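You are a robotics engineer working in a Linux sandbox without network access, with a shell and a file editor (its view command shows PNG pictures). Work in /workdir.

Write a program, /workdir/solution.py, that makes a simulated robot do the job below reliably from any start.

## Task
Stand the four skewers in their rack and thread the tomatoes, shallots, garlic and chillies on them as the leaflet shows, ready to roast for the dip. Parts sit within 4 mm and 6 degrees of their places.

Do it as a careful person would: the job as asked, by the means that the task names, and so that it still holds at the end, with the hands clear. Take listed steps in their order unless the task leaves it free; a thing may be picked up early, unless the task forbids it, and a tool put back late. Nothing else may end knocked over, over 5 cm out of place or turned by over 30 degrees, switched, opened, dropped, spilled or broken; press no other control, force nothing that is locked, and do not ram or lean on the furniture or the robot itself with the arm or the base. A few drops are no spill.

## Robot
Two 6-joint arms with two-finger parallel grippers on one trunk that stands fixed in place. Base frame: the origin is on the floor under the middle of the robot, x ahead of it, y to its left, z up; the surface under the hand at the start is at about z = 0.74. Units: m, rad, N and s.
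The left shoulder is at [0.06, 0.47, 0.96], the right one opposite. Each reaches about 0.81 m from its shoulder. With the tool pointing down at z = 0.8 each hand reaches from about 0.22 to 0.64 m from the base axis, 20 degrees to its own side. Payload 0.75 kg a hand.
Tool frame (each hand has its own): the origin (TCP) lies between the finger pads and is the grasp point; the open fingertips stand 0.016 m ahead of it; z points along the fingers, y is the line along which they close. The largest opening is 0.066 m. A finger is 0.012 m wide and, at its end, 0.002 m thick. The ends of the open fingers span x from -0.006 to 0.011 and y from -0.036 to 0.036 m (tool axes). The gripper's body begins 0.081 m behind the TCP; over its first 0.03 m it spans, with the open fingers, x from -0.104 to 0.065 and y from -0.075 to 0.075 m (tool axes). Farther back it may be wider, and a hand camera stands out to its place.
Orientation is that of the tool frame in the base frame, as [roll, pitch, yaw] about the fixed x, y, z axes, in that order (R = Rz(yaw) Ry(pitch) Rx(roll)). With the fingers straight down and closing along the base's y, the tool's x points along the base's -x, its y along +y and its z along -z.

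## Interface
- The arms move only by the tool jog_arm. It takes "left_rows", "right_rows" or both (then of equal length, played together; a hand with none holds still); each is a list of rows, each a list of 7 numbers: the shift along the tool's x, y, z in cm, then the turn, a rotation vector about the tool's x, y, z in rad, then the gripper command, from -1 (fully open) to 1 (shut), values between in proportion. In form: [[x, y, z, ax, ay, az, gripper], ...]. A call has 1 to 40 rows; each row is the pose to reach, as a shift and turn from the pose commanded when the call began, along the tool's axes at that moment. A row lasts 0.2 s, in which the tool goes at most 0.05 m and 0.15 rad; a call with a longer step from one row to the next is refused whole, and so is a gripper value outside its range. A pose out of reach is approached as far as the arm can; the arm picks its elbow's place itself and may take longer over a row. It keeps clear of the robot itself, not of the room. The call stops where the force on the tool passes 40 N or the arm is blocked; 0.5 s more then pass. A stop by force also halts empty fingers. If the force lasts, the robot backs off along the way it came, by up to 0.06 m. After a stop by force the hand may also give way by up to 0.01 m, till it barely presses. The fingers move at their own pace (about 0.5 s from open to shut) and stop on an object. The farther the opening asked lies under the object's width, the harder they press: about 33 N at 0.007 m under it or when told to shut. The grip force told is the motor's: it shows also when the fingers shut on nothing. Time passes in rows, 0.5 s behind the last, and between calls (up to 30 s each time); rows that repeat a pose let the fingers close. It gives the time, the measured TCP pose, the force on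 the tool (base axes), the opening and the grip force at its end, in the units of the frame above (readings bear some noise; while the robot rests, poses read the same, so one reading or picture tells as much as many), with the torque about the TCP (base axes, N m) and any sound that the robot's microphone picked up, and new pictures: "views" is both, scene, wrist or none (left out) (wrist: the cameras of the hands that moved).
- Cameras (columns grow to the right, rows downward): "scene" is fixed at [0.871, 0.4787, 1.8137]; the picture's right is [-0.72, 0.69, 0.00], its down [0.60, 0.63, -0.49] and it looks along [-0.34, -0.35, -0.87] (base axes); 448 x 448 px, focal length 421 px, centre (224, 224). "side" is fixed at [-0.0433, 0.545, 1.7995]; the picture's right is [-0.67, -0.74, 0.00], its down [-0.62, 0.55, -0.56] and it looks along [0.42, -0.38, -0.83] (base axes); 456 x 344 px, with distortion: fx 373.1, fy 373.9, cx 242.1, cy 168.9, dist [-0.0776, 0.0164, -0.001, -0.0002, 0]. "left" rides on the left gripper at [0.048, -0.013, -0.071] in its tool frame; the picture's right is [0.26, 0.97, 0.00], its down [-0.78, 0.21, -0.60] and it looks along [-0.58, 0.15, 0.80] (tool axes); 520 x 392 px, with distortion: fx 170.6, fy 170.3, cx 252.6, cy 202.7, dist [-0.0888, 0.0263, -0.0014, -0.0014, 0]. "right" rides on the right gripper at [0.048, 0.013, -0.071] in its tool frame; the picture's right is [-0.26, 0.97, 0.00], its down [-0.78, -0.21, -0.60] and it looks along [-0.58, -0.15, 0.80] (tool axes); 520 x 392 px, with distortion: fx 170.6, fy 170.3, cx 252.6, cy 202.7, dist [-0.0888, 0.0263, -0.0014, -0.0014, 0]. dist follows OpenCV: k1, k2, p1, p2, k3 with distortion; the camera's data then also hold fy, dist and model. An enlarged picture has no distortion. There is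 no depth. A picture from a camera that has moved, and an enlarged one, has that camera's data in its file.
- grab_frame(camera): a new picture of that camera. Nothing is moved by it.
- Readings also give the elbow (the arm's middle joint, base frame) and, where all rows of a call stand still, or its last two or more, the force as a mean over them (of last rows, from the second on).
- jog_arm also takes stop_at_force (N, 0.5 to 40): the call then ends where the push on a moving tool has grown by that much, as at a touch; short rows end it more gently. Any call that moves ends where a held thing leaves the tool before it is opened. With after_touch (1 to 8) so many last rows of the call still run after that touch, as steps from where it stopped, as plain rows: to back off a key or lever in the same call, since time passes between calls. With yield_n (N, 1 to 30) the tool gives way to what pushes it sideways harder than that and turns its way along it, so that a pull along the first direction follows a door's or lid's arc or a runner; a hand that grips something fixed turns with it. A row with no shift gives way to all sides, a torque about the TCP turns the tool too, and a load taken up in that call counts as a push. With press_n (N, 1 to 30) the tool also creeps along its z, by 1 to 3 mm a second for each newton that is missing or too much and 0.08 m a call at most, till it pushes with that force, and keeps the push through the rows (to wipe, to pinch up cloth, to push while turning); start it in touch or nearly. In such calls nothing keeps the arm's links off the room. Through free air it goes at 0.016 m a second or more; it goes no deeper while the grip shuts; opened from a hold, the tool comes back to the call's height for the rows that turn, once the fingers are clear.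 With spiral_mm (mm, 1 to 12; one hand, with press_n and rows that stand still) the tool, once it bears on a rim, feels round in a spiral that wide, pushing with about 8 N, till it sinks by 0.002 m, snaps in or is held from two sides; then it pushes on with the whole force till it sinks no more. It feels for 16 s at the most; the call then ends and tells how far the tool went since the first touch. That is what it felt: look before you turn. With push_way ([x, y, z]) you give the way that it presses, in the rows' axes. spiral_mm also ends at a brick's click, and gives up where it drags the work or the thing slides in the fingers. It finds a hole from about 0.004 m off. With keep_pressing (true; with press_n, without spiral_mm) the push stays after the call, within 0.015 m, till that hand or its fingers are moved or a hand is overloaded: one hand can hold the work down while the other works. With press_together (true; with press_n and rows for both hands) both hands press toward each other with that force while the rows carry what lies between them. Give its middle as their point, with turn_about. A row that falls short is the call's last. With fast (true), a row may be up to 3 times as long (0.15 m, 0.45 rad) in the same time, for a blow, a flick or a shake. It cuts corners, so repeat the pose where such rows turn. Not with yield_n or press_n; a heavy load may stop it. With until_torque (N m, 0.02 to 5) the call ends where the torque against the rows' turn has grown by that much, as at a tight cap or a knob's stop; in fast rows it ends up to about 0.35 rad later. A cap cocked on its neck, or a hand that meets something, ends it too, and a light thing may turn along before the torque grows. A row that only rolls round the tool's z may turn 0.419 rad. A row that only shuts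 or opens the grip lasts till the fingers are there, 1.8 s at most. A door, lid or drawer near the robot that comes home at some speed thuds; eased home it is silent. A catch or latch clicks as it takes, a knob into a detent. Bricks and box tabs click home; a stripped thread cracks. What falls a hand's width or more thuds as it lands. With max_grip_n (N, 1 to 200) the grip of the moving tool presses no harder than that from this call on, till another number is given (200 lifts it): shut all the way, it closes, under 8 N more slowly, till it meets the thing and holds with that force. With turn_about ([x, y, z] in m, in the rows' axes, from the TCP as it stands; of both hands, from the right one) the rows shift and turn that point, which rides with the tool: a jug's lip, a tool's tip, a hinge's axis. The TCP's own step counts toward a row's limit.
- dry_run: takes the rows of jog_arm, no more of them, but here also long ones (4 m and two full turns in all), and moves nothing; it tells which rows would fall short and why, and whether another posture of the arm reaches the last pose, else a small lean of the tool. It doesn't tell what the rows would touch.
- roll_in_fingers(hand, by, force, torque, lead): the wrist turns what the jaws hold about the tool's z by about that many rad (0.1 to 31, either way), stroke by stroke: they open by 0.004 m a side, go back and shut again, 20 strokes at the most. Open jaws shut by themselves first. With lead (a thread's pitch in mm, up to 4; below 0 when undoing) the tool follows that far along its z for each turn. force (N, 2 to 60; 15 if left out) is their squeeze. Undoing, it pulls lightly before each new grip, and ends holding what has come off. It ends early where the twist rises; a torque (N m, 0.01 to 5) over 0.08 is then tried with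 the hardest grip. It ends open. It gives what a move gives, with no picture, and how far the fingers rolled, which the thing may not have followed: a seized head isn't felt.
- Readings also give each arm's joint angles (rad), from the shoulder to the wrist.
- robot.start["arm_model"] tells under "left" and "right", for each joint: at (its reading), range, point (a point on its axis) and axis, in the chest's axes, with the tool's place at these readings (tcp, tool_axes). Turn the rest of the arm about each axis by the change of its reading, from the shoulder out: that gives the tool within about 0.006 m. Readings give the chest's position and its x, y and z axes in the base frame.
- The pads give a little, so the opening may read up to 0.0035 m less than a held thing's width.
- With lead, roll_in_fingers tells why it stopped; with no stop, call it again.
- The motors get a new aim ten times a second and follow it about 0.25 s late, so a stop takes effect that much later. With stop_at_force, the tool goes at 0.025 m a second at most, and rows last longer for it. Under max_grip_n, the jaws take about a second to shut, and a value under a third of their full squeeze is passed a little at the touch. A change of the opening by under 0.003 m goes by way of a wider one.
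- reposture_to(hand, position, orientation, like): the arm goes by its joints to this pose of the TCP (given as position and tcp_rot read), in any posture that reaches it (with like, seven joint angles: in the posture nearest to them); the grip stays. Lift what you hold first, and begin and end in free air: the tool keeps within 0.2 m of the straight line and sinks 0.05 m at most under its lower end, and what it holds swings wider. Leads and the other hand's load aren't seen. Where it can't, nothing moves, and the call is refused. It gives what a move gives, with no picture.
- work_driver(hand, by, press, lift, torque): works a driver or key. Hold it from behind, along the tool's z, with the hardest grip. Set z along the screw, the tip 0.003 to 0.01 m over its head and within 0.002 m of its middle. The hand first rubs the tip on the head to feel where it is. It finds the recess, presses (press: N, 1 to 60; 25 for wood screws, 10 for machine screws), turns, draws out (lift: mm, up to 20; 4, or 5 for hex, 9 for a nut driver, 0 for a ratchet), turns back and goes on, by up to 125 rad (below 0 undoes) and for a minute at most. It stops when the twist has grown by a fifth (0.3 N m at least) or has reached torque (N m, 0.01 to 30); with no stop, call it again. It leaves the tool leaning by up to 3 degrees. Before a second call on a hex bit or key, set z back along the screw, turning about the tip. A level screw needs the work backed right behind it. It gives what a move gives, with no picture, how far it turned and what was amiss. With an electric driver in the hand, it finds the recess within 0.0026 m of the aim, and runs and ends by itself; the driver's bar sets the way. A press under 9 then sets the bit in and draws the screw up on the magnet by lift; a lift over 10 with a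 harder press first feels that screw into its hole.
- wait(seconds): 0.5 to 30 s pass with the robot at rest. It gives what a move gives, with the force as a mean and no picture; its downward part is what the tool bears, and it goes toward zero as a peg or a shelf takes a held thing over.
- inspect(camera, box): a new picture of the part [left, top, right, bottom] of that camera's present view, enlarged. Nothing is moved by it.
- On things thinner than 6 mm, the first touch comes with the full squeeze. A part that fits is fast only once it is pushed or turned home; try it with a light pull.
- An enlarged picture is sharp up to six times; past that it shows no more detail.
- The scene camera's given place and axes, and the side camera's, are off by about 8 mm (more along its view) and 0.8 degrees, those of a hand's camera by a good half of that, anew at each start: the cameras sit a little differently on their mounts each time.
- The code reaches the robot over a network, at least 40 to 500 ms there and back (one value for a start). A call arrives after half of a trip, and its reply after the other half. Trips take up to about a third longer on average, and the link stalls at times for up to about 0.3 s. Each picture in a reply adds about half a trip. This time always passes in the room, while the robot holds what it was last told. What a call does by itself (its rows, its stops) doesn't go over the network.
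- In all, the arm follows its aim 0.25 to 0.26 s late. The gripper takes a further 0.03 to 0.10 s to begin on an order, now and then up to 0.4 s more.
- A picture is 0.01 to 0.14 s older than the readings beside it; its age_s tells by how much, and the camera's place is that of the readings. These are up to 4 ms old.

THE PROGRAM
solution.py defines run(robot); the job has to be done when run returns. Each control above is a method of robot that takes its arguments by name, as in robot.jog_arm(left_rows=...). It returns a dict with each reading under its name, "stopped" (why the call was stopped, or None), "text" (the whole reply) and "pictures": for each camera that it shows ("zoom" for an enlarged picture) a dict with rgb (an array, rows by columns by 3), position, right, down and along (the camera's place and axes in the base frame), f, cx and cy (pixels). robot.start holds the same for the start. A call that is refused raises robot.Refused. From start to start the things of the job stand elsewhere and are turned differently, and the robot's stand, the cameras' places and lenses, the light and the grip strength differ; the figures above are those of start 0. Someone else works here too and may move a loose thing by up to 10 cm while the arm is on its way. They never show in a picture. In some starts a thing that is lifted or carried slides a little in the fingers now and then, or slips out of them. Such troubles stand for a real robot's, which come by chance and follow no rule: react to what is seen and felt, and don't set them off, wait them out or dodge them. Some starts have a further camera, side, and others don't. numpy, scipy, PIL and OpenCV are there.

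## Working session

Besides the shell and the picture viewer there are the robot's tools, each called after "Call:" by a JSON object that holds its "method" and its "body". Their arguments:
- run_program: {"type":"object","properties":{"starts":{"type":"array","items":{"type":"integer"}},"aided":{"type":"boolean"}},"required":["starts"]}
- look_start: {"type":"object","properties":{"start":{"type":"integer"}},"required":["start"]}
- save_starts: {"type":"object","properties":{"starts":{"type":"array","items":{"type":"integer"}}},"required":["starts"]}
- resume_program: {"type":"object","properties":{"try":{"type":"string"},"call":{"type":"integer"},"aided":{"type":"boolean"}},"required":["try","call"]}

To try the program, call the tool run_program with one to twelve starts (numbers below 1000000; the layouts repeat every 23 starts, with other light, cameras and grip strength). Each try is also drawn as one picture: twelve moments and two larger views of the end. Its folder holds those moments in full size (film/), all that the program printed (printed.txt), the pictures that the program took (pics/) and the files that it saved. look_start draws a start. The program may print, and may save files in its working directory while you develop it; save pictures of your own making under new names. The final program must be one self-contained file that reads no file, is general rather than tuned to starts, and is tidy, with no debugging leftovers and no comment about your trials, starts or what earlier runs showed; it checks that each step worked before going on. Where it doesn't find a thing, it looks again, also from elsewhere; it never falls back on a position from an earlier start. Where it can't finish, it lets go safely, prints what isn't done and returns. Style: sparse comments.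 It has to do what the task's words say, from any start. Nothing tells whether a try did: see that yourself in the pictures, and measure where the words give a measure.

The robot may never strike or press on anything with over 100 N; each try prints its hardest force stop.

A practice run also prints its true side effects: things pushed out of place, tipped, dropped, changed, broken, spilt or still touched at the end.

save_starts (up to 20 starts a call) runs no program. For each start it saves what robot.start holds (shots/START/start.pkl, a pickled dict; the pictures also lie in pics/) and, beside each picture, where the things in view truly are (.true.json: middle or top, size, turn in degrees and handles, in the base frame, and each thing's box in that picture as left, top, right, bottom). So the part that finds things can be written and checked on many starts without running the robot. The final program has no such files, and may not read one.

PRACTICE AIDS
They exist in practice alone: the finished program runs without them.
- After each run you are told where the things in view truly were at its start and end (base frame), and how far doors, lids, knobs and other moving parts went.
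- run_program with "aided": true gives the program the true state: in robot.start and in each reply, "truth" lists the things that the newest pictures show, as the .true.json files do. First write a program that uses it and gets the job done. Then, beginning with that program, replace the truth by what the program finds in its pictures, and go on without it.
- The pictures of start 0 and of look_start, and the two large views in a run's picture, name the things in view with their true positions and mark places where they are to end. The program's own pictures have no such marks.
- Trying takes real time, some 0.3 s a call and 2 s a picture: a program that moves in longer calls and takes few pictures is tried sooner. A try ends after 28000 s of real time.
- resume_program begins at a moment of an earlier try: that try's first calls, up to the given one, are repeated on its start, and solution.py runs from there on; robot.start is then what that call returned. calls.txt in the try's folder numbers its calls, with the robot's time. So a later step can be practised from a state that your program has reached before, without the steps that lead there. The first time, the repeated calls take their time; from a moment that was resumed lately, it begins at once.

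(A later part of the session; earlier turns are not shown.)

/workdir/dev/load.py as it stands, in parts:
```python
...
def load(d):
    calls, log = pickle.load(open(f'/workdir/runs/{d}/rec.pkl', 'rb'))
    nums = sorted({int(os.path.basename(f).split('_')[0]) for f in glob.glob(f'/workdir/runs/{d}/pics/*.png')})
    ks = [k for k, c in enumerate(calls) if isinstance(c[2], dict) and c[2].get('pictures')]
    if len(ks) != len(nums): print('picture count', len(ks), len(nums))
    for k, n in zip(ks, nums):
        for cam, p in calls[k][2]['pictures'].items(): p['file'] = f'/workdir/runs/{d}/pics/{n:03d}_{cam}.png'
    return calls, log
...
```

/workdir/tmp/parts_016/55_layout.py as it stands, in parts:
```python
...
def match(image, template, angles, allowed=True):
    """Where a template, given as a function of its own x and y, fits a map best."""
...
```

```bash
cd /workdir && sed -n '421,$p' parts/80_job.py
```

```text
        if thing.socket is None:
            self.rise(arm)
        else:
            arm.move(*lifted(arm.pose(), 0.004))
        return True

    def tool_for(self, arm, point, yaw):
        return carry(upright((point, yaw)), invert(arm.hold))

    def easiest_yaw(self, arm, goal):
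        yaws = goal_yaws(arm.load.kind, goal)
        costs = goal_effort(self.scene, arm, arm.load, goal, self.tool_for(arm, goal.point, yaws), arm.width)
        return yaws[costs.argmin()], costs.min()

    def lay_down(self, arm, goal):
        self.travel(arm, lifted(self.tool_for(arm, goal.point, goal.yaw), HOVER))
        doubt = 0.004 * np.isinf(self.spot_load(arm))
        arm.lower(self.tool_for(arm, goal.point + doubt * UP, goal.yaw))
        self.release(arm)

    def set_upright(self, arm, side, keep_off):
        """Lays the load down turned so far that it stands, or topples, with that side up."""
        thing = arm.load
        pose = choose_righting(self.scene, self.arms, arm, side, keep_off)
        self.travel(arm, lifted(pose, HOVER))
        arm.lower(lifted(pose, 0.001))
        arm.holds(None, None)
        arm.set_opening(arm.width + 0.008)
        falling = np.cross(thing.pose.axes @ side, UP)
        thing.pose = Pose(thing.point, expm(falling) @ thing.pose.axes)
        away = np.cross(falling, UP)
        arm.opening = min(arm.width + 0.02, WIDEST)
        arm.move(arm.pose().point - 0.025 * pose.axes[:, 2] + 0.01 * away, pose.axes, step=0.005)
        self.rise(arm)
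        self.look_from_above(arm, thing.point, thing.point[2] + 0.07)
        self.spot(arm, thing)

    def aim(self, arm, end, point, yaw, tolerance):
        """Brings the load, upright, with its lower end to a point."""
        for attempt in range(5):
            changed = self.spot_load(arm)
            if np.isinf(changed):
                raise BadHold('the %s does not sit well in the fingers' % arm.load.kind.name)
            miss = arm.load.point + end * arm.load.pose.axes[:, 2] - point
            if attempt and changed < 0.001 and norm(miss[:2]) < tolerance and abs(miss[2]) < 0.005:
                note('  aimed', miss * 1000)  # dev
                return
            pose = self.tool_for(arm, point - end * UP, yaw)
            if arm.spare(*pose) < 0.05:
                raise BadHold('the %s cannot be brought upright' % arm.load.kind.name)
            arm.settle(pose, 0.0012, 0.004, arm.hold.point + end * arm.hold.axes[:, 2])
        raise Trouble('the %s could not be lined up' % arm.load.kind.name)

    def enter(self, arm, height):
        """Lowers the load to a height and checks that nothing held it up."""
        pose = lifted(arm.pose(), height - arm.load.point[2])
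        arm.move(*pose, step=0.005)
        if arm.pose().point[2] - pose.point[2] > 0.003:
            arm.move(*pose, step=0.005)
        changed = self.guard_shift(arm) if arm.load.kind is SKEWER else self.spot_load(arm)
        note('  entered', (arm.pose().point - pose.point) * 1000, changed * 1000)  # dev
        if changed > 0.0035:
            raise BadHold('the %s was pushed askew as it went in' % arm.load.kind.name)
        if arm.load.point[2] - height > 0.004:
            raise Trouble('the %s did not go in' % arm.load.kind.name)

    def stand_skewer(self, arm, socket):
        skewer, scene = arm.load, self.scene
        goal = self.goal(SKEWER, socket)
        yaw = self.easiest_yaw(arm, goal)[0]
        self.check_rack(arm, socket, lifted(self.tool_for(arm, goal.point, yaw), HOVER))
        self.travel(arm, lifted(self.tool_for(arm, scene.sockets()[socket], yaw), HOVER))
        self.spot_rack([arm.look(), arm.look(scene.sockets()[socket] + 0.02 * UP, 0.12)])
        foot = scene.sockets()[socket]
        mouth = foot + (SOCKET_TOP - SEAT) * UP
        self.aim(arm, 0, mouth + 0.008 * UP, yaw, 0.002)
        self.enter(arm, mouth[2] - 0.011)
        left = arm.lower(self.tool_for(arm, foot, yaw))
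        note('  stood', (skewer.point - foot) * 1000)  # dev
        if left > 0.008:
            raise Trouble('the skewer did not go home')
        self.release(arm)
        skewer.socket, skewer.pose = socket, Pose(foot, np.eye(3))
        self.review(arm, socket)

    def thread(self, arm, socket):
        kind = arm.load.kind
        goal = self.goal(kind, socket)
        yaw = self.easiest_yaw(arm, goal)[0]
        self.check_rack(arm, socket, lifted(self.tool_for(arm, goal.point, yaw), goal.lift))
        goal = self.goal(kind, socket)
        yaw += wrap(goal.yaw - yaw, kind.period or 1e-9)
        hover = lifted(self.tool_for(arm, goal.point, yaw), goal.lift)
        views = []
        for pose in sorted(asides(arm, hover), key=lambda pose: norm(pose.point - arm.pose().point)):
            self.travel(arm, pose)
            views.append(arm.look(goal.skewer.point + 0.125 * UP, 0.11))
        foot = self.spot_skewer(views, socket)
        tip = tip_of(goal.skewer)
        arm.move(*self.tool_for(arm, tip + (kind.half + 0.014) * UP, yaw), step=0.012)
        self.aim(arm, -kind.half, tip + 0.007 * UP, yaw, 0.0015)
        self.enter(arm, tip[2] + kind.half - 0.014)
        self.seat(arm, socket, yaw, foot)

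    def seat(self, arm, socket, yaw, foot=None):
        """Slides the load down its skewer, which that also sets upright."""
        piece = arm.load
        goal = self.goal(piece.kind, socket, foot)
        piece.socket = socket
        pose = self.tool_for(arm, goal.point, yaw)
        pose = lifted(pose, shortfall(goal, pose))
        arm.move(*lifted(pose, 0.005), step=0.01)
        arm.settle(lifted(pose, 0.004), 0.0012, 0.004, arm.hold.point, tries=3)
        left = arm.lower(pose)
        self.check_pierced(arm, goal.skewer)
        note('  down', shortfall(goal, self.tool_for(arm, goal.point, yaw)) * 1000, (arm.pose().point - pose.point) * 1000, np.degrees(logm(arm.pose().axes @ pose.axes.T)))  # dev
        if left > 0.006:
            raise Trouble('the %s did not slide down' % piece.kind.name)
        self.release(arm)
        piece.pose = upright((goal.point, yaw))
        self.review(arm, socket)

    def draw_rack(self, drag):
        scene, arm, grip = self.scene, drag.arm, drag.grip
        self.travel(arm, lifted(carry(upright(scene.rack), grip), HOVER + 0.02), 0.05)
        self.spot_rack([arm.look()])
        if norm(scene.rack.point - drag.way[0].point) > 0.01 or abs(scene.rack.yaw - drag.way[0].yaw) > 0.1:
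            return
        pose = carry(upright(scene.rack), grip)
        arm.move(*lifted(pose, 0.03))
        arm.settle(lifted(pose, 0.03), 0.002, 0.006, tries=3)
        arm.lower(pose)
        self.rack_seen = False
        arm.set_opening(0, max_grip_n=200)
        note('  rack grip', arm.side, grip.point, arm.width * 1000)  # dev
        if not 0.022 < arm.width < 0.032:
            raise Trouble('the fingers missed the rack')
        way = np.array([arm.joints(*carry(upright(place), grip)) for place in drag.way])
        try:
            arm.follow(np.linspace(way[:-1], way[1:], 3)[1:].swapaxes(0, 1).reshape(-1, 6))
            arm.follow([2 * way[-1] - arm.q])
        finally:
            point, axes = carry(arm.pose(), invert(grip))
            scene.shift_rack(Place(point, yaw_of(axes)))
        note('  drawn', (arm.pose().point - arm.pose(way[-1]).point) * 1000)  # dev
        self.release(arm)


class Job(Cook):
    """The steps of the leaflet, in their order."""

    def __init__(self, robot):
        super().__init__(robot)
        self.errand = self.good_rack = None
        self.searches = 0
        self.unchecked = set(range(len(SOCKETS)))

    def fetch(self, thing, socket, keep_off=()):
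        """Takes up a thing for a socket or, with no socket, to clear the rack's way."""
        goal = None if socket is None else self.goal(thing.kind, socket)
        arm, index, opening, direct, cost = choose_grip(self.scene, self.arms, thing, goal, keep_off)
        note(thing.kind.name, thing.point, socket, arm.side, np.degrees([AZIMUTH[index], TILT[index]]), direct, cost, arm.reply['clock'])  # dev
        self.errand = Errand(socket, cost + 6 if direct else 0, keep_off, thing.next_up())
        if self.take(arm, thing, index, opening) and thing.socket is not None:
            yaw = yaw_of(thing.pose.axes)
            turn = wrap(goal.yaw - yaw, thing.kind.period or 1e-9)
            if direct and abs(turn) < rad(30):
                return self.seat(arm, socket, yaw + turn)
            self.rise(arm)
            thing.socket = None

    def deliver(self, arm):
        kind = arm.load.kind
        socket, limit, keep_off, side = self.errand
        goal = None if socket is None else self.goal(kind, socket)
        self.errand = self.errand._replace(limit=limit - 1.5)
        if kind is SKEWER:
            costs = {k: self.easiest_yaw(arm, self.goal(kind, k))[1] + 5 * (k != socket) for k in self.open_sockets(kind)}
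            self.stand_skewer(arm, min(costs, key=costs.get))
        elif arm.load.tipped:
            self.set_upright(arm, side, keep_off)
        elif goal and self.easiest_yaw(arm, goal)[1] < limit:
            self.thread(arm, socket)
        else:
            self.lay_down(arm, choose_stop(self.scene, self.arms, arm, goal, keep_off))

    def open_sockets(self, kind):
        return [k for k in range(len(SOCKETS)) if len(self.scene.stack(k)) == (SKEWER, *KINDS).index(kind)]

    def next_pair(self, kind):
        """The loose thing and the open socket to do next."""
        scene = self.scene
        sockets, things = self.open_sockets(kind), scene.loose(kind)
        if any(t.tipped for t in things):
            return next(t for t in things if t.tipped), sockets[0]
        if kind is SKEWER:
            sockets = [max(sockets, key=lambda k: norm(scene.sockets()[k] - self.arms[1].base))]
        picks = np.array([[pick_effort(scene, arm, t)[0] for arm in self.arms] for t in things])
        puts = np.array([[put_effort(scene, arm, things[0], self.goal(kind, k)) for arm in self.arms] for k in sockets])
        costs = np.minimum((picks[:, None] + puts).min((2, 3)), np.minimum(picks.min((1, 2)), 99)[:, None] + 6)
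        rows, columns = linear_sum_assignment(costs)
        best = costs[rows, columns].argmin()
        return things[rows[best]], sockets[columns[best]]

    def place_rack(self):
        """One step towards a rack that both arms can work at; False if it stands well."""
        rack, good = self.scene.rack, self.good_rack
        if good and norm(rack.point - good.point) + 0.1 * abs(rack.yaw - good.yaw) < 0.012:
            return False
        drag = choose_drag(self.scene, self.arms)
        if not drag:
            self.good_rack = rack
            return False
        note('rack', rack.point, np.degrees(rack.yaw), drag.way[-1].point, np.degrees(drag.way[-1].yaw), len(drag.blocking))  # dev
        if drag.blocking:
            self.fetch(drag.blocking[0], None, drag.way)
        else:
            self.draw_rack(drag)
        return True

    def advance(self):
        """Does the next thing that is due; False when nothing is."""
        scene = self.scene
        lost = [t for t in scene.things if t.lost]
        askew = [t for t in scene.mounted() if t.askew and t.mendings < 3 and t is scene.stack(t.socket)[-1]]
        due = [kind for kind in (SKEWER, *KINDS) if self.open_sockets(kind)]
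        at_hand = [kind for kind in due if scene.loose(kind)]
        if not self.scene_seen:
            self.take_stock()
        elif not self.rack_seen:
            self.search_rack()
        elif self.active and self.active.load:
            self.deliver(self.active)
        elif lost:
            self.search(lost[0])
        elif askew:
            askew[0].mendings += 1
            self.fetch(askew[0], askew[0].socket)
        elif due and due[0] not in at_hand and self.searches < 2:
            self.searches += 1
            self.scene_seen = False
        elif at_hand:
            if not self.place_rack():
                self.fetch(*self.next_pair(at_hand[0]))
        else:
            return False
        return True

    def back_off(self):
        """After a mishap: gets the hand clear and finds out whether it still holds its load."""
        arm = self.active
        if not arm.load:
            arm.set_opening(max(arm.opening, arm.width + 0.014))
        self.rise(arm)
        if arm.load:
            arm.load.socket = None

    def run(self):
        self.survey(np.zeros(3))
        mishaps = 0
        for _ in range(200):
            try:
                if not self.advance():
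                    break
            except Trouble as trouble:
                note('TROUBLE', trouble)  # dev
                mishaps += 1
                if mishaps > 20:
                    raise
                if isinstance(trouble, BadHold):
                    self.errand = self.errand._replace(limit=0)
                self.back_off()
        self.park(self.active)
        print('mounted', len(self.scene.mounted()), 'askew', sum(t.askew for t in self.scene.things), 'mishaps', mishaps)  # dev


def run(robot):
    Job(robot).run()
```

```bash
cd /workdir && for s in 9 10; do echo "== $s"; grep -v '^ ' runs/017_start$s/log.txt | cut -c1-170 | tail -32; done; cat > tmp/t24.py <<'E'
import pickle,sys,numpy as np
np.set_printoptions(precision=3,suppress=True,linewidth=200)
for r in ('017_start9','017_start10'):
    calls,_=pickle.load(open(f'runs/{r}/rec.pkl','rb'))
    for i in range(len(calls)-4,len(calls)):
        n,kw,rep=calls[i]
        print(r,i,n,kw.get('_by'))
        for k,v in kw.items():
            if k.endswith('rows'): print(np.array(v)[[0,1,-1]], len(v))
        if isinstance(rep,dict):
            s='left' if 'left_rows' in kw or kw.get('camera')=='left' else 'right'
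            print({k:rep.get(k) for k in (s+'_joint angles','stopped',s+'_position',s+'_tcp_rot')})
E
python tmp/t24.py
```

```text
== 9
92     ~tipped chilli 0.75/155 (0.8 1.0) x1.004 [1.2 -0.9 -0.7] [16.1 120.9 -128.8]
92     ~spot chilli 0.75/155 (0.8 1.0) x1.004 [-1.6 -2.3 -2.3] [-3.5 -7.2 1.5]
92 RESULT chilli [0.0 -0.0 1.0] want [0.0 1.0 0.0] got [0.1 1.0 0.1] OK
92 chilli [0.381 -0.243 0.753] None right [0 0] False 5.4 163.1
97     ~tipped chilli 0.79/155 (0.8 1.0) x0.995 [1.0 -1.1 1.7] [13.6 120.9 -130.4]
97     ~spot chilli 0.79/155 (0.8 1.0) x0.995 [0.0 -0.1 2.2] [-0.6 1.3 0.2]
99     ~spot chilli 0.75/81 (0.9 1.0) x0.986 [1.1 1.2 -0.6] [0.0 0.0 -1.0]
103   shut 0.799 14.5 15.8 [0.117 0.998 0.504]
104     ~grasp chilli 0.65/54 (0.8 1.0) x0.986 [0.1 -0.2 0] [2.6 5.7 -5.5]
104 TROUBLE the chilli moved as it was gripped
106 chilli [0.382 -0.241 0.754] None right [0 0] False 5.4 194.0
111     ~tipped chilli 0.70/155 (0.7 1.0) x0.986 [-1.2 -0.4 0.6] [90.6 -10.1 3.0]
111     ~spot chilli 0.70/155 (0.7 1.0) x0.986 [-1.8 -4.3 0.7] [5.1 -0.9 1.3]
113     ~spot chilli 0.78/86 (0.9 1.0) x0.983 [-0.1 1.1 -0.8] [0 0 -0.7]
117   shut -0.847 14.6 15.8 [-0.232 -0.136 -0.859]
118     ~grasp chilli 0.70/45 (0.7 1.0) x1.014 [-0.1 0.9 0] [-0.6 -1.0 2.5]
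119   righting [-5.0 48.0 21.2] [0.303 0.02 0.749] 6.3
131     ~tipped chilli 0.80/128 (0.8 1.0) x0.982 [-0.1 -5.5 -4.5] [5.5 84.8 -16.3]
131     ~spot chilli 0.80/128 (0.8 1.0) x0.982 [21.3 -2.8 -78.1] [-47.7 -84.3 24.0]
131 RESULT chilli [0.1 1.0 0.1] want [0.0 0.0 -1.0] got [0.2 -1.0 0.1] NO
131 chilli [0.325 0.0217 0.744] None left [0 0] False 4.7 58.5
138     ~tipped chilli 0.88/130 (0.9 1.0) x0.988 [-1.4 -7.7 -6.7] [3.6 87.7 -12.8]
138     ~spot chilli 0.88/130 (0.9 1.0) x0.988 [-1.1 -0.7 -2.2] [0.1 3.0 3.3]
140     ~spot chilli 0.51/87 (0.6 1.0) x0.996 [4.4 0.6 0.5] [0.0 0.0 -1.0]
140 TROUBLE a chilli is not where it was
144 found chilli [0.324 0.0241 0.75]
148     ~tipped chilli 0.85/131 (0.9 1.0) x1.001 [0.1 1.3 -6.5] [9.6 89.5 -4.9]
148     ~spot chilli 0.85/131 (0.9 1.0) x1.001 [-2.0 -3.0 -9.5] [-70.5 73.0 -81.1]
148 chilli [0.322 0.021 0.741] None right [180.0 0.0] False 4.5 254.3
Traceback (most recent call last):
Refused: row 1 steps farther than a row can; nothing moved

== 10
185     ~spot chilli 0.91/87 (1.0 1.0) x1.017 [0.2 1.2 1.0] [0 0 0.2]
190   shut 1.7 17.5 15.8 [0.6 0.7 1.5]
191     ~grasp chilli 0.89/72 (1.0 1.0) x1.006 [0.9 0.3 0.1] [1.3 0.9 -0.7]
192   righting [15.0 -48.0 18.2] [0.472 -0.24 0.754] 6.0
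203     ~tipped chilli 0.94/176 (1.0 1.0) x1.016 [-3.6 3.6 0.0] [127.9 126.6 0.6]
203     ~spot chilli 0.94/176 (1.0 1.0) x1.016 [9.4 7.3 -2.0] [-62.1 64.3 -3.1]
203 RESULT chilli [-0.0 0.0 -1.0] want [0.0 1.0 0.0] got [0.0 0.0 -1.0] NO
203 chilli [0.481 -0.233 0.754] None right [180.0 0.0] False 5.2 432.1
207     ~spot chilli 0.97/77 (1.0 1.0) x1.024 [0.2 0.6 0.8] [0.1 0 0.1]
211   shut 0.594 17.1 15.8 [0.407 0.359 0.29]
212     ~grasp chilli 0.98/53 (1.0 1.0) x1.027 [0.4 -0.9 0.3] [-0.4 1.0 -0.3]
213   righting [0.0 48.0 17.9] [0.392 -0.04 0.748] 5.2
225     ~tipped chilli 0.94/177 (1.0 1.0) x1.016 [3.0 4.4 0.0] [147.4 -102.9 -0.9]
225     ~spot chilli 0.94/177 (1.0 1.0) x1.016 [8.7 -5.7 -1.6] [49.6 75.4 -6.7]
225 RESULT chilli [0.0 0.0 -1.0] want [0.0 1.0 0.0] got [-0.0 -0.0 -1.0] NO
225 chilli [0.402 -0.0444 0.749] None right [180.0 -12.0] False 5.5 486.5
230     ~spot chilli 0.97/71 (1.0 1.0) x1.013 [-0.1 -0.2 0.5] [0 0 -0.4]
234   shut 0.265 17.3 15.8 [-0.691 0.0395 0.459]
235     ~grasp chilli 0.95/61 (1.0 1.0) x1.002 [-0.3 0.1 0.1] [0.5 0.4 -1.2]
236   righting [-10.0 48.0 18.0] [0.472 -0.24 0.753] 5.5
246     ~tipped chilli 0.94/176 (1.0 1.0) x1.019 [-4.7 2.1 -0.1] [-75.6 -163.0 0.5]
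246     ~spot chilli 0.94/176 (1.0 1.0) x1.019 [5.9 11.0 -2.1] [-81.8 37.4 -4.8]
246 RESULT chilli [-0.0 -0.0 -1.0] want [0.0 1.0 0.0] got [-0.0 -0.0 -1.0] NO
249     ~spot garlic 0.96/80 (1.0 0.9) x0.994 [-0.1 0.6 0.6] [-0.2 -0.2 0.1]
249 garlic [0.449 0.348 0.753] None left [0 0] False 5.5 547.3
253     ~spot garlic 0.99/80 (1.0 1.0) x0.993 [-0.1 -1.4 -0.3] [0 0 -0.6]
257   shut -0.759 20.3 20.4 [-0.723 -0.0257 -0.533]
258     ~grasp garlic 1.00/64 (1.0 1.0) x0.991 [0.4 -0.4 -0.1] [-0.9 -1.1 0.0]
259   righting [0.0 48.0 15.7] [0.392 -0.04 0.75] 4.7
Traceback (most recent call last):
Refused: row 1 steps farther than a row can; nothing moved

017_start9 148 inspect ['look', 'spot', '_exp', 'run', 'run', '<module>', '_run_code']
{'left_joint angles': None, 'stopped': None, 'left_position': None, 'left_tcp_rot': None}
017_start9 149 jog_arm ['send', 'follow', 'travel', 'park', 'travel', 'look_from_above', 'approach']
[[ -0.71    0.619  -0.028  -0.02    0.02   -0.129  -1.   ]
 [ -1.386   1.219  -0.082  -0.041   0.039  -0.258  -1.   ]
 [-10.832  39.675 -25.425  -0.138   0.731  -0.378  -1.   ]] 40
{'left_joint angles': [0.977, 0.361, 0.0, 1.7, -0.333, 0.857, 3.065], 'stopped': None, 'left_position': [0.3661, 0.1043, 0.8904], 'left_tcp_rot': [-2.829, -0.166, -1.272]}
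017_start9 150 jog_arm ['send', 'follow', 'travel', 'park', 'travel', 'look_from_above', 'approach']
[[ 1.015  0.896 -0.395  0.01   0.013  0.081 -1.   ]
 [ 2.071  1.705 -0.761  0.022  0.024  0.162 -1.   ]
 [ 3.161  2.426 -1.098  0.036  0.033  0.244 -1.   ]] 5
{'left_joint angles': [0.988, 0.361, 0.0, 1.688, -0.346, 0.862, 3.011], 'stopped': None, 'left_position': [0.3659, 0.0996, 0.8948], 'left_tcp_rot': [-2.808, -0.154, -1.339]}
017_start9 151 jog_arm None
[[-2.555  0.845 -1.191  0.048  0.005 -0.259 -1.   ]
 [-5.133  2.136 -2.196  0.096  0.014 -0.516 -1.   ]
 [-7.269 51.924 23.329  0.174 -0.061 -1.636 -1.   ]] 40
017_start10 261 jog_arm ['send', 'follow', 'move', 'lower', 'set_upright', 'deliver', '_exp']
[[-0.215  0.998 -1.457  0.022 -0.004  0.128  1.   ]
 [-0.112  0.469 -0.94   0.019 -0.001  0.047  1.   ]
 [ 0.527 -2.703  2.714 -0.014  0.004 -0.009  1.   ]] 10
{'left_joint angles': [0.883, 0.656, 0.0, 1.635, 1.367, 0.262, -3.061], 'stopped': None, 'left_position': [0.3976, -0.0204, 0.8278], 'left_tcp_rot': [2.318, 0.084, 0.412]}
017_start10 262 jog_arm ['send', 'follow', 'move', 'lower', 'set_upright', 'deliver', '_exp']
[[-0.558  1.346 -1.617  0.028 -0.017  0.064  1.   ]
 [-0.691  2.602 -3.335  0.055 -0.012  0.128  1.   ]
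 [ 0.249 -0.27   0.297 -0.002  0.003 -0.001  1.   ]] 10
{'left_joint angles': [0.885, 0.665, 0.0, 1.616, 1.328, 0.26, -3.037], 'stopped': None, 'left_position': [0.4001, -0.0244, 0.8281], 'left_tcp_rot': [2.318, 0.068, 0.403]}
017_start10 263 jog_arm ['send', 'follow', 'move', 'lower', 'set_upright', 'deliver', '_exp']
[[-0.691  1.574 -1.589  0.03  -0.02   0.087  1.   ]
 [-0.838  3.092 -3.303  0.058 -0.013  0.176  1.   ]
 [ 0.032 -0.313  0.007  0.006  0.    -0.002  1.   ]] 10
{'left_joint angles': [0.885, 0.667, 0.0, 1.62, 1.346, 0.258, -3.058], 'stopped': None, 'left_position': [0.3997, -0.0232, 0.8267], 'left_tcp_rot': [2.318, 0.068, 0.403]}
017_start10 264 jog_arm None
[[-0.959  3.014 -2.224  0.04   0.016 -3.108  0.144]
 [-1.267  5.799 -4.697  0.023 -0.015  0.068  0.144]
 [-1.267  5.799 -4.697  0.023 -0.015  0.068  0.144]] 4
```

```bash
cd /workdir && cut -c1-170 runs/017_start11/log.txt | sed -n 1,70p; wc -l runs/017_start11/log.txt
```

```text
70   slot [0.5 1.0]
70   slot [0.7 1.0]
70   slot [0.755 0.976]
70   slot [0.287 0.984]
70 stock [4, 4, 4, 4, 4] [0.9 1.0 1.0 1.0 1.0 3.0 3.0 3.4 3.5 3.5 3.6 3.6 3.7 3.8 3.8 3.8 3.9 3.9 3.9 4.0 4.0]
70 survey 16 [2, 2]
72     ~spot chilli 0.04/89 (0.0 0.2) x0.998 [0.3 0.2 0.8] [0.3 0.1 -75.5]
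72 TROUBLE a chilli is not where it was
76 found chilli [0.338 -0.301 0.75]
78     ~spot chilli 0.93/90 (1.0 1.0) x0.997 [1.3 -0.4 2.4] [-0.4 0.0 15.8]
78 chilli [0.34 -0.302 0.753] None right [0 0] False 5.3 147.5
82     ~spot chilli 0.83/88 (0.8 1.0) x1.008 [-1.1 0.6 0.0] [0 0 -0.2]
86   shut 0.26 17.0 15.8 [-0.693 0.209 0.262]
87     ~grasp chilli 0.89/70 (0.9 1.0) x0.995 [-1.3 -0.6 -0.2] [-2.3 -1.0 2.8]
88   righting [-5.0 48.0 19.8] [0.255 0.06 0.749] 5.7
98     ~tipped chilli 0.73/153 (0.7 1.0) x0.988 [1.7 0.5 0.9] [-86.1 94.9 -124.3]
98     ~spot chilli 0.73/153 (0.7 1.0) x0.988 [1.6 -2.9 -2.8] [6.6 -4.1 -0.6]
98 RESULT chilli [-0.0 -0.0 1.0] want [0.0 1.0 0.0] got [0.1 1.0 -0.0] OK
98 chilli [0.257 0.0576 0.747] None left [180.0 0.0] False 5.1 65.3
104     ~tipped chilli 0.70/153 (0.7 1.0) x0.994 [-0.3 -0.8 0.3] [-85.8 94.9 -124.0]
104     ~spot chilli 0.70/153 (0.7 1.0) x0.994 [-0.4 -0.8 1.8] [-0.4 0.7 0.2]
106     ~spot chilli 0.74/74 (0.9 1.0) x0.987 [0.6 0.1 -0.5] [0 0 0.2]
113 TROUBLE the fingers did not get down to the chilli
115 chilli [0.257 0.057 0.748] None left [180.0 0.0] False 5.1 230.6
120     ~tipped chilli 0.67/152 (0.7 1.0) x0.994 [-2.0 -0.7 -2.1] [70.0 60.1 4.8]
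120     ~spot chilli 0.67/152 (0.7 1.0) x0.994 [-1.3 0.5 -1.1] [0.4 0 -0.3]
122     ~spot chilli 0.75/76 (0.8 1.0) x0.989 [1.4 -0.7 -0.1] [0 0 0.2]
129 TROUBLE the fingers did not get down to the chilli
131 chilli [0.257 0.0567 0.747] None left [180.0 0.0] False 5.1 264.0
136     ~tipped chilli 0.69/152 (0.7 1.0) x0.982 [-1.0 -0.2 -1.6] [-86.5 94.9 -123.0]
136     ~spot chilli 0.69/152 (0.7 1.0) x0.982 [-1.1 0.6 1.1] [-0.1 0.7 0.2]
138     ~spot chilli 0.75/79 (0.9 1.0) x0.985 [1.0 -0.1 -0.4] [0 0 -0.4]
145 TROUBLE the fingers did not get down to the chilli
147 chilli [0.257 0.0572 0.748] None left [0 0] False 5.3 298.4
153     ~tipped chilli 0.72/153 (0.7 1.0) x0.984 [-1.0 -0.6 -0.3] [69.8 58.3 5.7]
153     ~spot chilli 0.72/153 (0.7 1.0) x0.984 [-0.1 1.1 0.6] [-0.1 -2.0 -0.1]
155     ~spot chilli 0.67/87 (0.6 0.9) x0.979 [-0.7 0.3 -0.6] [0 0 0.3]
162 TROUBLE the fingers did not get down to the chilli
164 chilli [0.256 0.0586 0.748] None left [0 0] False 5.2 339.9
169     ~tipped chilli 0.72/153 (0.7 1.0) x0.980 [0.2 1.1 1.2] [-84.4 95.7 -120.4]
169     ~spot chilli 0.72/153 (0.7 1.0) x0.980 [0.1 0.1 2.6] [2.3 0.6 0.7]
171     ~spot chilli 0.75/87 (0.7 0.8) x0.972 [-0.2 -1.0 -1.0] [0.0 0.0 -1.1]
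178 TROUBLE the fingers did not get down to the chilli
180 chilli [0.256 0.0577 0.749] None left [0 0] False 5.3 374.8
185     ~tipped chilli 0.69/153 (0.7 1.0) x0.989 [-1.1 -0.7 -0.4] [70.9 59.7 5.2]
185     ~spot chilli 0.69/153 (0.7 1.0) x0.989 [0.8 0.3 -1.5] [-1.2 0.7 0.1]
187     ~spot chilli 0.74/85 (0.7 0.9) x0.983 [-0.9 0.4 -0.4] [0 0 0.3]
194 TROUBLE the fingers did not get down to the chilli
196 chilli [0.256 0.0584 0.747] None left [180.0 0.0] False 5.3 409.9
201     ~tipped chilli 0.72/152 (0.7 1.0) x0.982 [-1.8 -0.9 -1.6] [68.2 59.4 4.6]
201     ~spot chilli 0.72/152 (0.7 1.0) x0.982 [-0.2 -1.1 0.4] [-2.5 -0.9 0.2]
203     ~spot chilli 0.52/65 (0.5 1.0) x0.973 [1.4 -0.1 -0.9] [0 0 -0.6]
203 TROUBLE a chilli is not where it was
207     ~spot garlic 0.99/80 (1.0 0.9) x0.998 [0.1 -0.7 0.9] [0 -0.1 0] | vs true [-2  0  0] yaw 1 tilt 0/0
207 garlic [0.285 0.134 0.748] None left [0.0 -12.0] False 5.6 436.3
211     ~spot garlic 0.95/80 (1.0 0.8) x0.998 [-0.4 1.3 -0.1] [0 0 -0.1] | vs true [-2  1  0] yaw 1 tilt 0/0
218 TROUBLE the fingers did not get down to the garlic
220 garlic [0.285 0.135 0.748] None left [0.0 -12.0] False 5.6 467.8
224     ~spot garlic 0.97/80 (1.0 0.9) x0.995 [-0.2 0.3 -0.1] [0 0 0] | vs true [-3  2  0] yaw 1 tilt 0/0
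231 TROUBLE the fingers did not get down to the garlic
233 garlic [0.284 0.136 0.748] None left [0.0 -12.0] False 5.6 493.1
237     ~spot garlic 0.98/80 (1.0 0.9) x0.999 [-0.1 -0.1 0] [0 0 0.1] | vs true [-3  2  0] yaw 1 tilt 0/0
244 TROUBLE the fingers did not get down to the garlic
246 garlic [0.284 0.136 0.748] None left [0.0 -12.0] False 5.6 518.2
250     ~spot garlic 0.97/80 (1.0 0.9) x1.000 [0.1 -0.2 0] [0 0 0] | vs true [-3  1  0] yaw 1 tilt 0/0
257 TROUBLE the fingers did not get down to the garlic
259 garlic [0.284 0.135 0.748] None left [0.0 -12.0] False 5.6 543.5
263     ~spot garlic 0.99/80 (1.0 0.9) x1.000 [0 0.1 0] [0 0 0] | vs true [-3  1  0] yaw 1 tilt 0/0
270 TROUBLE the fingers did not get down to the garlic
272 garlic [0.284 0.135 0.748] None left [0 0] False 1.0 568.6
109 runs/017_start11/log.txt
```

```bash
cd /workdir && cut -c1-170 runs/017_start11/log.txt | sed -n 71,110p; cat > tmp/t24.py <<'E'
import pickle,sys,numpy as np
np.set_printoptions(precision=3,suppress=True,linewidth=200)
r=sys.argv[1]
calls,_=pickle.load(open(f'runs/{r}/rec.pkl','rb'))
for i in range(int(sys.argv[2]),int(sys.argv[3])):
    n,kw,rep=calls[i]
    if n!='jog_arm': continue
    s='left' if 'left_rows' in kw else 'right'
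    v=np.array(kw[s+'_rows'])
    print(i,s,kw.get('_by')[1:5],len(v),v[-1],'\n    ',*[rep.get(k) for k in (s+'_joint angles','stopped',s+'_position',s+'_contact_force')])
E
python tmp/t24.py 017_start11 105 116;python tmp/t24.py 017_start11 210 220
```

```text
276     ~spot garlic 0.98/80 (1.0 1.0) x1.001 [0.1 -0.3 0] [0 0 0.1] | vs true [-3  1  0] yaw 1 tilt 0/0
283 TROUBLE the fingers did not get down to the garlic
285 garlic [0.284 0.135 0.748] None left [0 0] False 1.0 592.7
289     ~spot garlic 0.98/80 (1.0 1.0) x1.001 [0.2 0 0] [0 0 0] | vs true [-2  1  0] yaw 1 tilt 0/0
296 TROUBLE the fingers did not get down to the garlic
298 garlic [0.285 0.135 0.748] None left [0 0] False 1.0 616.6
302     ~spot garlic 0.98/80 (1.0 0.9) x1.001 [-0.3 0 0] [0 0 0] | vs true [-3  1  0] yaw 1 tilt 0/0
309 TROUBLE the fingers did not get down to the garlic
311 garlic [0.284 0.135 0.748] None left [0 0] False 1.0 640.0
315     ~spot garlic 0.96/80 (1.0 0.9) x1.001 [0.2 -0.1 0] [0 0 0.2] | vs true [-3  1  0] yaw 2 tilt 0/0
322 TROUBLE the fingers did not get down to the garlic
326     ~spot tomato 1.00/80 (1.0 1.0) x0.993 [-0.9 0.4 0.7] [-0.1 0 0] | vs true [-6  2  0] yaw 0 tilt 0/0
326 tomato [0.317 0.368 0.761] None left [270.0 28.0] False 3.5 667.4
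331     ~spot tomato 0.97/80 (1.0 1.0) x0.999 [1.6 0.5 -0.1] [0.1 0 0] | vs true [-5  2  0] yaw 0 tilt 0/0
338 TROUBLE the fingers did not get down to the tomato
340 tomato [0.318 0.368 0.761] None left [0 0] False 1.0 704.3
344     ~spot tomato 1.00/80 (1.0 1.0) x0.996 [-0.6 -0.2 -0.2] [-0.1 0 0] | vs true [-5  2  0] yaw -0 tilt 0/0
351 TROUBLE the fingers did not get down to the tomato
353 tomato [0.318 0.368 0.761] None left [0 0] False 1.0 732.6
357     ~spot tomato 1.00/80 (1.0 1.0) x0.998 [-0.2 -0.4 -0.1] [-0.1 0 0] | vs true [-5  2  0] yaw -0 tilt 0/0
364 TROUBLE the fingers did not get down to the tomato
366 tomato [0.318 0.368 0.761] None left [0 0] False 1.0 757.0
370     ~spot tomato 1.00/80 (1.0 1.0) x0.996 [0 0.3 -0.1] [0 0 0] | vs true [-5  2  0] yaw 0 tilt 0/0
377 TROUBLE the fingers did not get down to the tomato
379 tomato [0.318 0.368 0.761] None left [0 0] False 1.0 781.5
383     ~spot tomato 1.00/80 (1.0 1.0) x0.997 [0 -0.1 -0.1] [0 0 0] | vs true [-5  2  0] yaw 0 tilt 0/0
390 TROUBLE the fingers did not get down to the tomato
392 tomato [0.318 0.368 0.761] None left [0 0] False 1.0 806.0
396     ~spot tomato 1.00/80 (1.0 1.0) x0.998 [0.1 0 0] [0 0 0] | vs true [-5  2  0] yaw -0 tilt 0/0
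403 TROUBLE the fingers did not get down to the tomato
405 tomato [0.318 0.368 0.761] None left [0 0] False 1.0 830.6
409     ~spot tomato 1.00/80 (1.0 1.0) x0.998 [0.1 0.2 0] [0 0 0] | vs true [-5  2  0] yaw 0 tilt 0/0
416 TROUBLE the fingers did not get down to the tomato
418 tomato [0.318 0.368 0.761] None left [0 0] False 1.0 855.0
422     ~spot tomato 1.00/80 (1.0 1.0) x1.000 [0.1 -0.2 0] [0 0 0] | vs true [-5  2  0] yaw 0 tilt 0/0
429 TROUBLE the fingers did not get down to the tomato
431 tomato [0.318 0.368 0.761] None left [0 0] False 1.0 879.5
435     ~spot tomato 1.00/80 (1.0 1.0) x0.999 [-0.2 -0.1 -0.1] [0 0 0] | vs true [-5  2  0] yaw 0 tilt 0/0
442 TROUBLE the fingers did not get down to the tomato
105 left ['follow', 'travel', 'approach', 'take'] 22 [-0.381 -0.202 -0.218 -0.789  0.643 -1.28  -0.325] 
     [1.237, 0.382, 0.0, 1.983, -0.463, 0.353, -0.773] None [0.241, 0.0408, 0.8247] [0.0, -2.5, 4.6]
107 left ['follow', 'move', 'take', 'fetch'] 3 [ 0.341 -1.197  2.075  0.006 -0.003 -0.006  0.28 ] 
     [1.232, 0.428, 0.0, 1.995, -0.522, 0.305, -0.705] None [0.2417, 0.0439, 0.805] [0.4, -0.4, 3.7]
108 left ['follow', 'move', 'settle', 'take'] 3 [-0.223 -0.321  0.166  0.005 -0.002  0.007  0.28 ] 
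     [1.234, 0.428, 0.0, 2.002, -0.529, 0.302, -0.7] None [0.2401, 0.0455, 0.8027] [1.5, -3.4, 2.7]
109 left ['follow', 'move', 'settle', 'take'] 3 [-0.159  0.496  0.039 -0.01  -0.004 -0.     0.28 ] 
     [1.234, 0.428, 0.0, 1.998, -0.497, 0.305, -0.733] None [0.2391, 0.0444, 0.803] [-1.7, 4.2, 2.1]
110 left ['follow', 'move', 'settle', 'take'] 3 [ 0.312 -0.525  0.083  0.011  0.005 -0.001  0.28 ] 
     [1.234, 0.429, 0.0, 1.998, -0.497, 0.307, -0.735] None [0.2393, 0.0448, 0.8028] [-0.4, -2.1, 3.2]
111 left ['follow', 'move', 'lower', 'take'] 6 [-0.336 -0.624  1.614 -0.002 -0.011  0.002  0.28 ] 
     [1.234, 0.429, 0.0, 2.0, -0.508, 0.305, -0.723] None [0.2393, 0.0453, 0.8028] [2.3, -3.5, 2.6]
112 left ['follow', 'move', 'lower', 'take'] 6 [ 0.004 -0.16   0.353  0.    -0.001 -0.001  0.28 ] 
     [1.232, 0.426, 0.0, 2.0, -0.497, 0.304, -0.733] None [0.2393, 0.045, 0.8037] [0.1, -0.3, 4.0]
113 left ['follow', 'move', 'lower', 'take'] 6 [-0.047 -0.015 -0.005  0.    -0.     0.001  0.28 ] 
     [1.236, 0.428, 0.0, 2.002, -0.51, 0.307, -0.721] None [0.2388, 0.0455, 0.8029] [-0.1, 0.1, 3.8]
114 left ['set_opening', 'back_off', '_exp', 'run'] 4 [ 0.028  2.439 -4.351 -0.013  0.013 -0.004 -0.15 ] 
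     [1.232, 0.344, 0.0, 1.991, -0.384, 0.421, -0.864] None [0.2391, 0.053, 0.8336] [-0.7, 0.2, -6.8]
115 left ['follow', 'move', 'rise', 'back_off'] 3 [ 0.351  1.664 -4.124  0.01   0.012  0.009 -0.15 ] 
     [1.232, 0.246, 0.0, 1.958, -0.312, 0.557, -0.949] None [0.2402, 0.0564, 0.8776] [0.5, 0.9, -6.4]
210 left ['follow', 'travel', 'approach', 'take'] 13 [ 4.243 -0.443  1.812  0.44  -0.001 -0.123 -0.464] 
     [0.862, 0.183, 0.0, 2.203, 0.539, 0.419, 0.915] None [0.2842, 0.1442, 0.8453] [6.7, -6.8, -4.1]
212 left ['follow', 'move', 'take', 'fetch'] 4 [-0.505  2.174  2.616 -0.037  0.002 -0.004  0.141] 
     [0.86, 0.232, 0.0, 2.229, 0.627, 0.361, 0.812] None [0.2825, 0.148, 0.8242] [1.0, -1.7, 4.3]
213 left ['follow', 'move', 'settle', 'take'] 5 [-0.058 -0.5   -0.041  0.01  -0.001  0.004  0.141] 
     [0.859, 0.232, 0.0, 2.22, 0.623, 0.363, 0.815] None [0.2852, 0.1464, 0.826] [-0.2, 0.1, 4.4]
214 left ['follow', 'move', 'settle', 'take'] 5 [ 0.063 -0.119  0.005  0.002  0.     0.002  0.141] 
     [0.857, 0.232, 0.0, 2.22, 0.621, 0.363, 0.817] None [0.2855, 0.1467, 0.826] [-0.2, 1.8, 3.3]
215 left ['follow', 'move', 'settle', 'take'] 5 [ 0.007  0.046  0.004 -0.001  0.    -0.     0.141] 
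     [0.855, 0.237, 0.0, 2.22, 0.628, 0.358, 0.806] None [0.2864, 0.1467, 0.8245] [-1.5, 2.1, 3.6]
216 left ['follow', 'move', 'lower', 'take'] 9 [-0.255  1.153  1.74  -0.012 -0.     0.001  0.141] 
     [0.859, 0.293, 0.0, 2.227, 0.731, 0.318, 0.696] None [0.2844, 0.1467, 0.8049] [0.6, -1.1, 3.9]
217 left ['follow', 'move', 'lower', 'take'] 7 [-0.035  0.22   0.36  -0.002  0.     0.001  0.141] 
     [0.86, 0.297, 0.0, 2.231, 0.728, 0.307, 0.696] None [0.2844, 0.148, 0.8023] [2.1, -0.2, 4.3]
218 left ['follow', 'move', 'lower', 'take'] 7 [-0.113  0.007 -0.02   0.    -0.001 -0.003  0.141] 
     [0.855, 0.297, 0.0, 2.232, 0.749, 0.312, 0.672] None [0.284, 0.1485, 0.8026] [0.7, -0.5, 4.4]
219 left ['set_opening', 'back_off', '_exp', 'run'] 4 [ 0.424 -2.364 -4.99   0.013 -0.013  0.008 -0.271] 
     [0.855, 0.18, 0.0, 2.211, 0.476, 0.44, 0.958] None [0.2832, 0.1538, 0.8414] [0.0, 0.8, -7.1]
```

```bash
cd /workdir && cat > tmp/t25.py <<'E'
import pickle,sys,re,glob,collections
cnt=collections.Counter()
for r in sorted(glob.glob('runs/01[4-7]_*')):
    calls,_=pickle.load(open(f'{r}/rec.pkl','rb'))
    for i,(n,kw,rep) in enumerate(calls):
        if n=='jog_arm' and isinstance(rep,dict):
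            t=rep['text']
            k=re.sub(r'-?[\d.]+','#',t.split('\n')[0])[:230]
            if not cnt[k]: print(r,i,t.split('\n')[0][:400])
            cnt[k]+=1
for k,v in cnt.most_common(): print(v,k)
calls,_=pickle.load(open('runs/017_start11/rec.pkl','rb'))
print(calls[105][2]['text'])
E
python tmp/t25.py
```

```text
runs/014_start0 3 clock: 4.6
6319 clock: #
clock: 215.7
left_position: [0.241, 0.0408, 0.8247]
left_tcp_rot: [2.661, 0.028, 0.724]
left_contact_force: [0.0, -2.5, 4.6]
left_moment: [0.25, 0.02, 0.12]
left_grip_width: 0.044
left_finger_force: 0.0
left_joint angles: [1.237, 0.382, 0.0, 1.983, -0.463, 0.353, -0.773]
left_elbow: [0.1151, 0.3119, 1.2158]
left hand out of reach, approached as far as the arm can: row 21 (row 21: the arm would meet the robot's body; short by 0.012 m and 0.0 rad)
right_position: [0.2489, -0.4719, 1.0802]
right_tcp_rot: [-3.117, -0.026, -3.129]
right_contact_force: [3.7, 0.3, 0.3]
right_moment: [0.02, -0.1, 0.02]
right_grip_width: 0.0658
right_finger_force: 0.1
right_joint angles: [0.016, -0.543, 0.0, 2.007, -0.024, 1.705, -0.002]
right_elbow: [-0.0438, -0.4718, 1.2479]
left joints allow a turn about the tool's z of: [2.269, -3.84]
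chest position: [-0.0, -0.0, 0.9599]
chest axes: [[1.0, 0.0, 0.0], [0.0, 1.0, 0.0], [0.0, 0.0, 1.0]]
```

```bash
cd /workdir && cat > tmp/t25.py <<'E'
import pickle,sys,re,glob,collections
import numpy as np
cnt=collections.Counter()
for r in sorted(glob.glob('runs/01[3-7]_*')):
    calls,_=pickle.load(open(f'{r}/rec.pkl','rb'))
    for i,(n,kw,rep) in enumerate(calls):
        if n in('jog_arm','reposture_to') and isinstance(rep,dict):
            for t in rep['text'].split('\n'):
                if re.match(r'(clock|left_|right_|chest|(left|right) joints allow)',t): continue
                k=re.sub(r'-?[\d.]+','#',t)[:230]
                cnt[k]+=1
                s='left' if 'left_rows' in kw else 'right'
                if cnt[k]<12: print(r[5:],i,kw['_by'][2:4],t[:200].replace('hand out of reach, approached as far as the arm can',''),rep[s+'_position'],np.round(rep[s+'_tcp_rot'],1))
for k,v in cnt.most_common(): print(v,k)
print(calls[5][2].keys())
E
python tmp/t25.py
```

```text
013_start0 569 ['release', 'thread'] heard: thud [0.5143, 0.0656, 0.8934] [3.1 0.5 1.2]
013_start3 70 ['draw_rack', 'place_rack'] stopped in row 21 (right hand): the held thing left the tool; the commanded pose is now the measured one [0.3429, -0.0376, 0.7733] [ 3.1  0.1 -2.6]
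015_start3 815 ['travel', 'thread'] heard: thud [0.3486, -0.0141, 0.9512] [-3.1 -0.   2.4]
015_start3 815 ['travel', 'thread'] stopped in row 6 (right hand): the held thing left the tool; the commanded pose is now the measured one [0.3486, -0.0141, 0.9512] [-3.1 -0.   2.4]
017_start10 260 ['travel', 'set_upright'] left : row 19 (row 19: joint 6 at its end (1 is at the shoulder); short by 0.009 m and 0.035 rad) [0.3989, -0.0205, 0.8399] [2.3 0.1 0.4]
017_start10 261 ['move', 'lower'] left : row 6 (row 6: joint 6 at its end (1 is at the shoulder); short by 0.009 m and 0.017 rad) [0.3976, -0.0204, 0.8278] [2.3 0.1 0.4]
017_start11 105 ['travel', 'approach'] left : row 21 (row 21: the arm would meet the robot's body; short by 0.012 m and 0.0 rad) [0.241, 0.0408, 0.8247] [2.7 0.  0.7]
017_start11 107 ['move', 'take'] left : row 2 (row 2: the arm would meet the robot's body; short by 0.005 m and 0.0 rad) [0.2417, 0.0439, 0.805] [2.7 0.  0.7]
017_start11 108 ['move', 'settle'] left : row 2 (row 2: the arm would meet the robot's body; short by 0.004 m and 0.0 rad) [0.2401, 0.0455, 0.8027] [2.7 0.  0.7]
017_start11 111 ['move', 'lower'] left : row 3 (row 3: the arm would meet the robot's body; short by 0.004 m and 0.0 rad) [0.2393, 0.0453, 0.8028] [2.7 0.  0.7]
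017_start11 112 ['move', 'lower'] left : row 5 (row 5: the arm would meet the robot's body; short by 0.004 m and 0.0 rad) [0.2393, 0.045, 0.8037] [2.7 0.  0.7]
017_start11 128 ['move', 'lower'] left : row 6 (row 6: the arm would meet the robot's body; short by 0.005 m and 0.0 rad) [0.2384, 0.047, 0.8034] [2.7 0.  0.7]
017_start8 121 ['travel', 'set_upright'] heard: thud [0.3035, -0.2118, 1.0546] [-3.1 -0.2  2.9]
017_start8 121 ['travel', 'set_upright'] stopped in row 20 (right hand): the held thing left the tool; the commanded pose is now the measured one [0.3035, -0.2118, 1.0546] [-3.1 -0.2  2.9]
017_start8 173 ['travel', 'look_from_above'] right : row 15 (row 15: the arm would meet the robot's body; short by 0.009 m and 0.0 rad) [0.2276, 0.0159, 0.8404] [-3.1 -0.8 -0. ]
017_start8 408 ['move', 'set_upright'] left : row 6 (row 6: the arm would meet the robot's body; short by 0.005 m and 0.0 rad) [0.2911, 0.1258, 0.7811] [-2.3 -0.  -2.1]
017_start9 121 ['travel', 'set_upright'] right : row 22 (row 22: the arm would meet the robot's body; short by 0.024 m and 0.0 rad) [0.2888, 0.0302, 0.8262] [ 2.3 -0.1  1.1]
017_start9 122 ['move', 'lower'] right : row 4 (row 4: the arm would meet the robot's body; short by 0.006 m and 0.0 rad) [0.2885, 0.0295, 0.8265] [ 2.3 -0.1  1.1]
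017_start9 123 ['move', 'lower'] right : row 10 (row 10: the arm would meet the robot's body; short by 0.004 m and 0.0 rad) [0.2891, 0.0335, 0.83] [ 2.3 -0.1  1.1]
017_start9 127 ['move', 'rise'] right : row 3 (row 3: joint 6 at its end (1 is at the shoulder); short by 0.026 m and 0.017 rad) [0.2692, 0.0448, 1.03] [ 2.3 -0.1  1.1]
017_start9 128 ['travel', 'look_from_above'] right : row 1 (row 1: joint 6 at its end (1 is at the shoulder); short by 0.024 m and 0.017 rad) [0.2695, 0.0449, 1.0298] [ 2.3 -0.1  1.1]
017_start9 130 ['travel', 'look_from_above'] right : row 1 (row 1: joint 6 at its end (1 is at the shoulder); short by 0.015 m and 0.14 rad) [0.2693, 0.0448, 1.0269] [ 2.3 -0.1  1.1]
017_start9 132 ['travel', 'park'] right : row 1 (row 1: joint 6 at its end (1 is at the shoulder); short by 0.027 m and 0.122 rad) [0.2688, 0.045, 1.0263] [ 2.3 -0.1  1.1]
017_start9 133 ['travel', 'park'] right : row 1 (row 1: joint 6 at its end (1 is at the shoulder); short by 0.007 m and 0.035 rad) [0.2705, 0.046, 1.0359] [ 2.3 -0.1  1.1]
017_start9 134 ['travel', 'look_from_above'] left : row 26 (row 26: the arm would meet the other arm; short by 0.034 m and 0.052 rad) [0.3671, 0.0255, 0.8399] [-3.1 -0.   2. ]
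017_start9 137 ['travel', 'look_from_above'] left : row 6 (row 6: the arm would meet the other arm; short by 0.006 m and 0.087 rad) [0.3708, 0.0482, 0.8574] [ 3.1 -0.   1.9]
017_start9 137 ['travel', 'look_from_above'] the left forearm leant on something, up to 4 N [0.3708, 0.0482, 0.8574] [ 3.1 -0.   1.9]
017_start9 139 ['travel', 'approach'] the left forearm leant on something, up to 4 N [0.3501, 0.1028, 0.8045] [-2.8  0.2 -3. ]
017_start9 141 ['back_off', '_exp'] left : row 8 (row 8: joint 6 at its end (1 is at the shoulder); short by 0.003 m and 0.052 rad) [0.3141, 0.0946, 0.7886] [-2.6 -0.1 -2.2]
017_start9 142 ['move', 'rise'] left : row 2 (row 2: joint 6 at its end (1 is at the shoulder); short by 0.004 m and 0.14 rad) [0.3094, 0.0972, 0.787] [-2.7 -0.1 -2. ]
017_start9 143 ['travel', 'look_from_above'] left : row 9 (row 9: the arm would meet the other arm; short by 0.011 m and 0.052 rad) [0.3441, 0.0915, 0.8712] [-2.9 -0.2 -1.2]
017_start9 145 ['travel', 'look_from_above'] left : row 1 (row 1: joint 6 at its end (1 is at the shoulder); short by 0.03 m and 0.087 rad) [0.3517, 0.0929, 0.8727] [-2.9 -0.2 -1.2]
017_start9 147 ['travel', 'look_from_above'] left : row 2 (row 2: joint 6 at its end (1 is at the shoulder); short by 0.026 m and 0.105 rad) [0.3654, 0.1046, 0.888] [-2.8 -0.2 -1.3]
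017_start9 149 ['travel', 'park'] left : row 1 (row 1: joint 6 at its end (1 is at the shoulder); short by 0.009 m and 0.122 rad) [0.3661, 0.1043, 0.8904] [-2.8 -0.2 -1.3]
017_start9 150 ['travel', 'park'] left : row 2 (row 2: the arm would meet the other arm; short by 0.012 m and 0.07 rad) [0.3659, 0.0996, 0.8948] [-2.8 -0.2 -1.3]
017_start9 150 ['travel', 'park'] the left forearm leant on something, up to 8 N [0.3659, 0.0996, 0.8948] [-2.8 -0.2 -1.3]
7 left hand out of reach, approached as far as the arm can: row # (row #: joint # at its end (# is at the shoulder); short by # m and # rad)
7 left hand out of reach, approached as far as the arm can: row # (row #: the arm would meet the robot's body; short by # m and # rad)
5 right hand out of reach, approached as far as the arm can: row # (row #: joint # at its end (# is at the shoulder); short by # m and # rad)
4 right hand out of reach, approached as far as the arm can: row # (row #: the arm would meet the robot's body; short by # m and # rad)
4 left hand out of reach, approached as far as the arm can: row # (row #: the arm would meet the other arm; short by # m and # rad)
3 heard: thud
3 stopped in row # (right hand): the held thing left the tool; the commanded pose is now the measured one
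3 the left forearm leant on something, up to # N
dict_keys(['stopped', 'text', 'taken', 'truth', 'pictures'])
```

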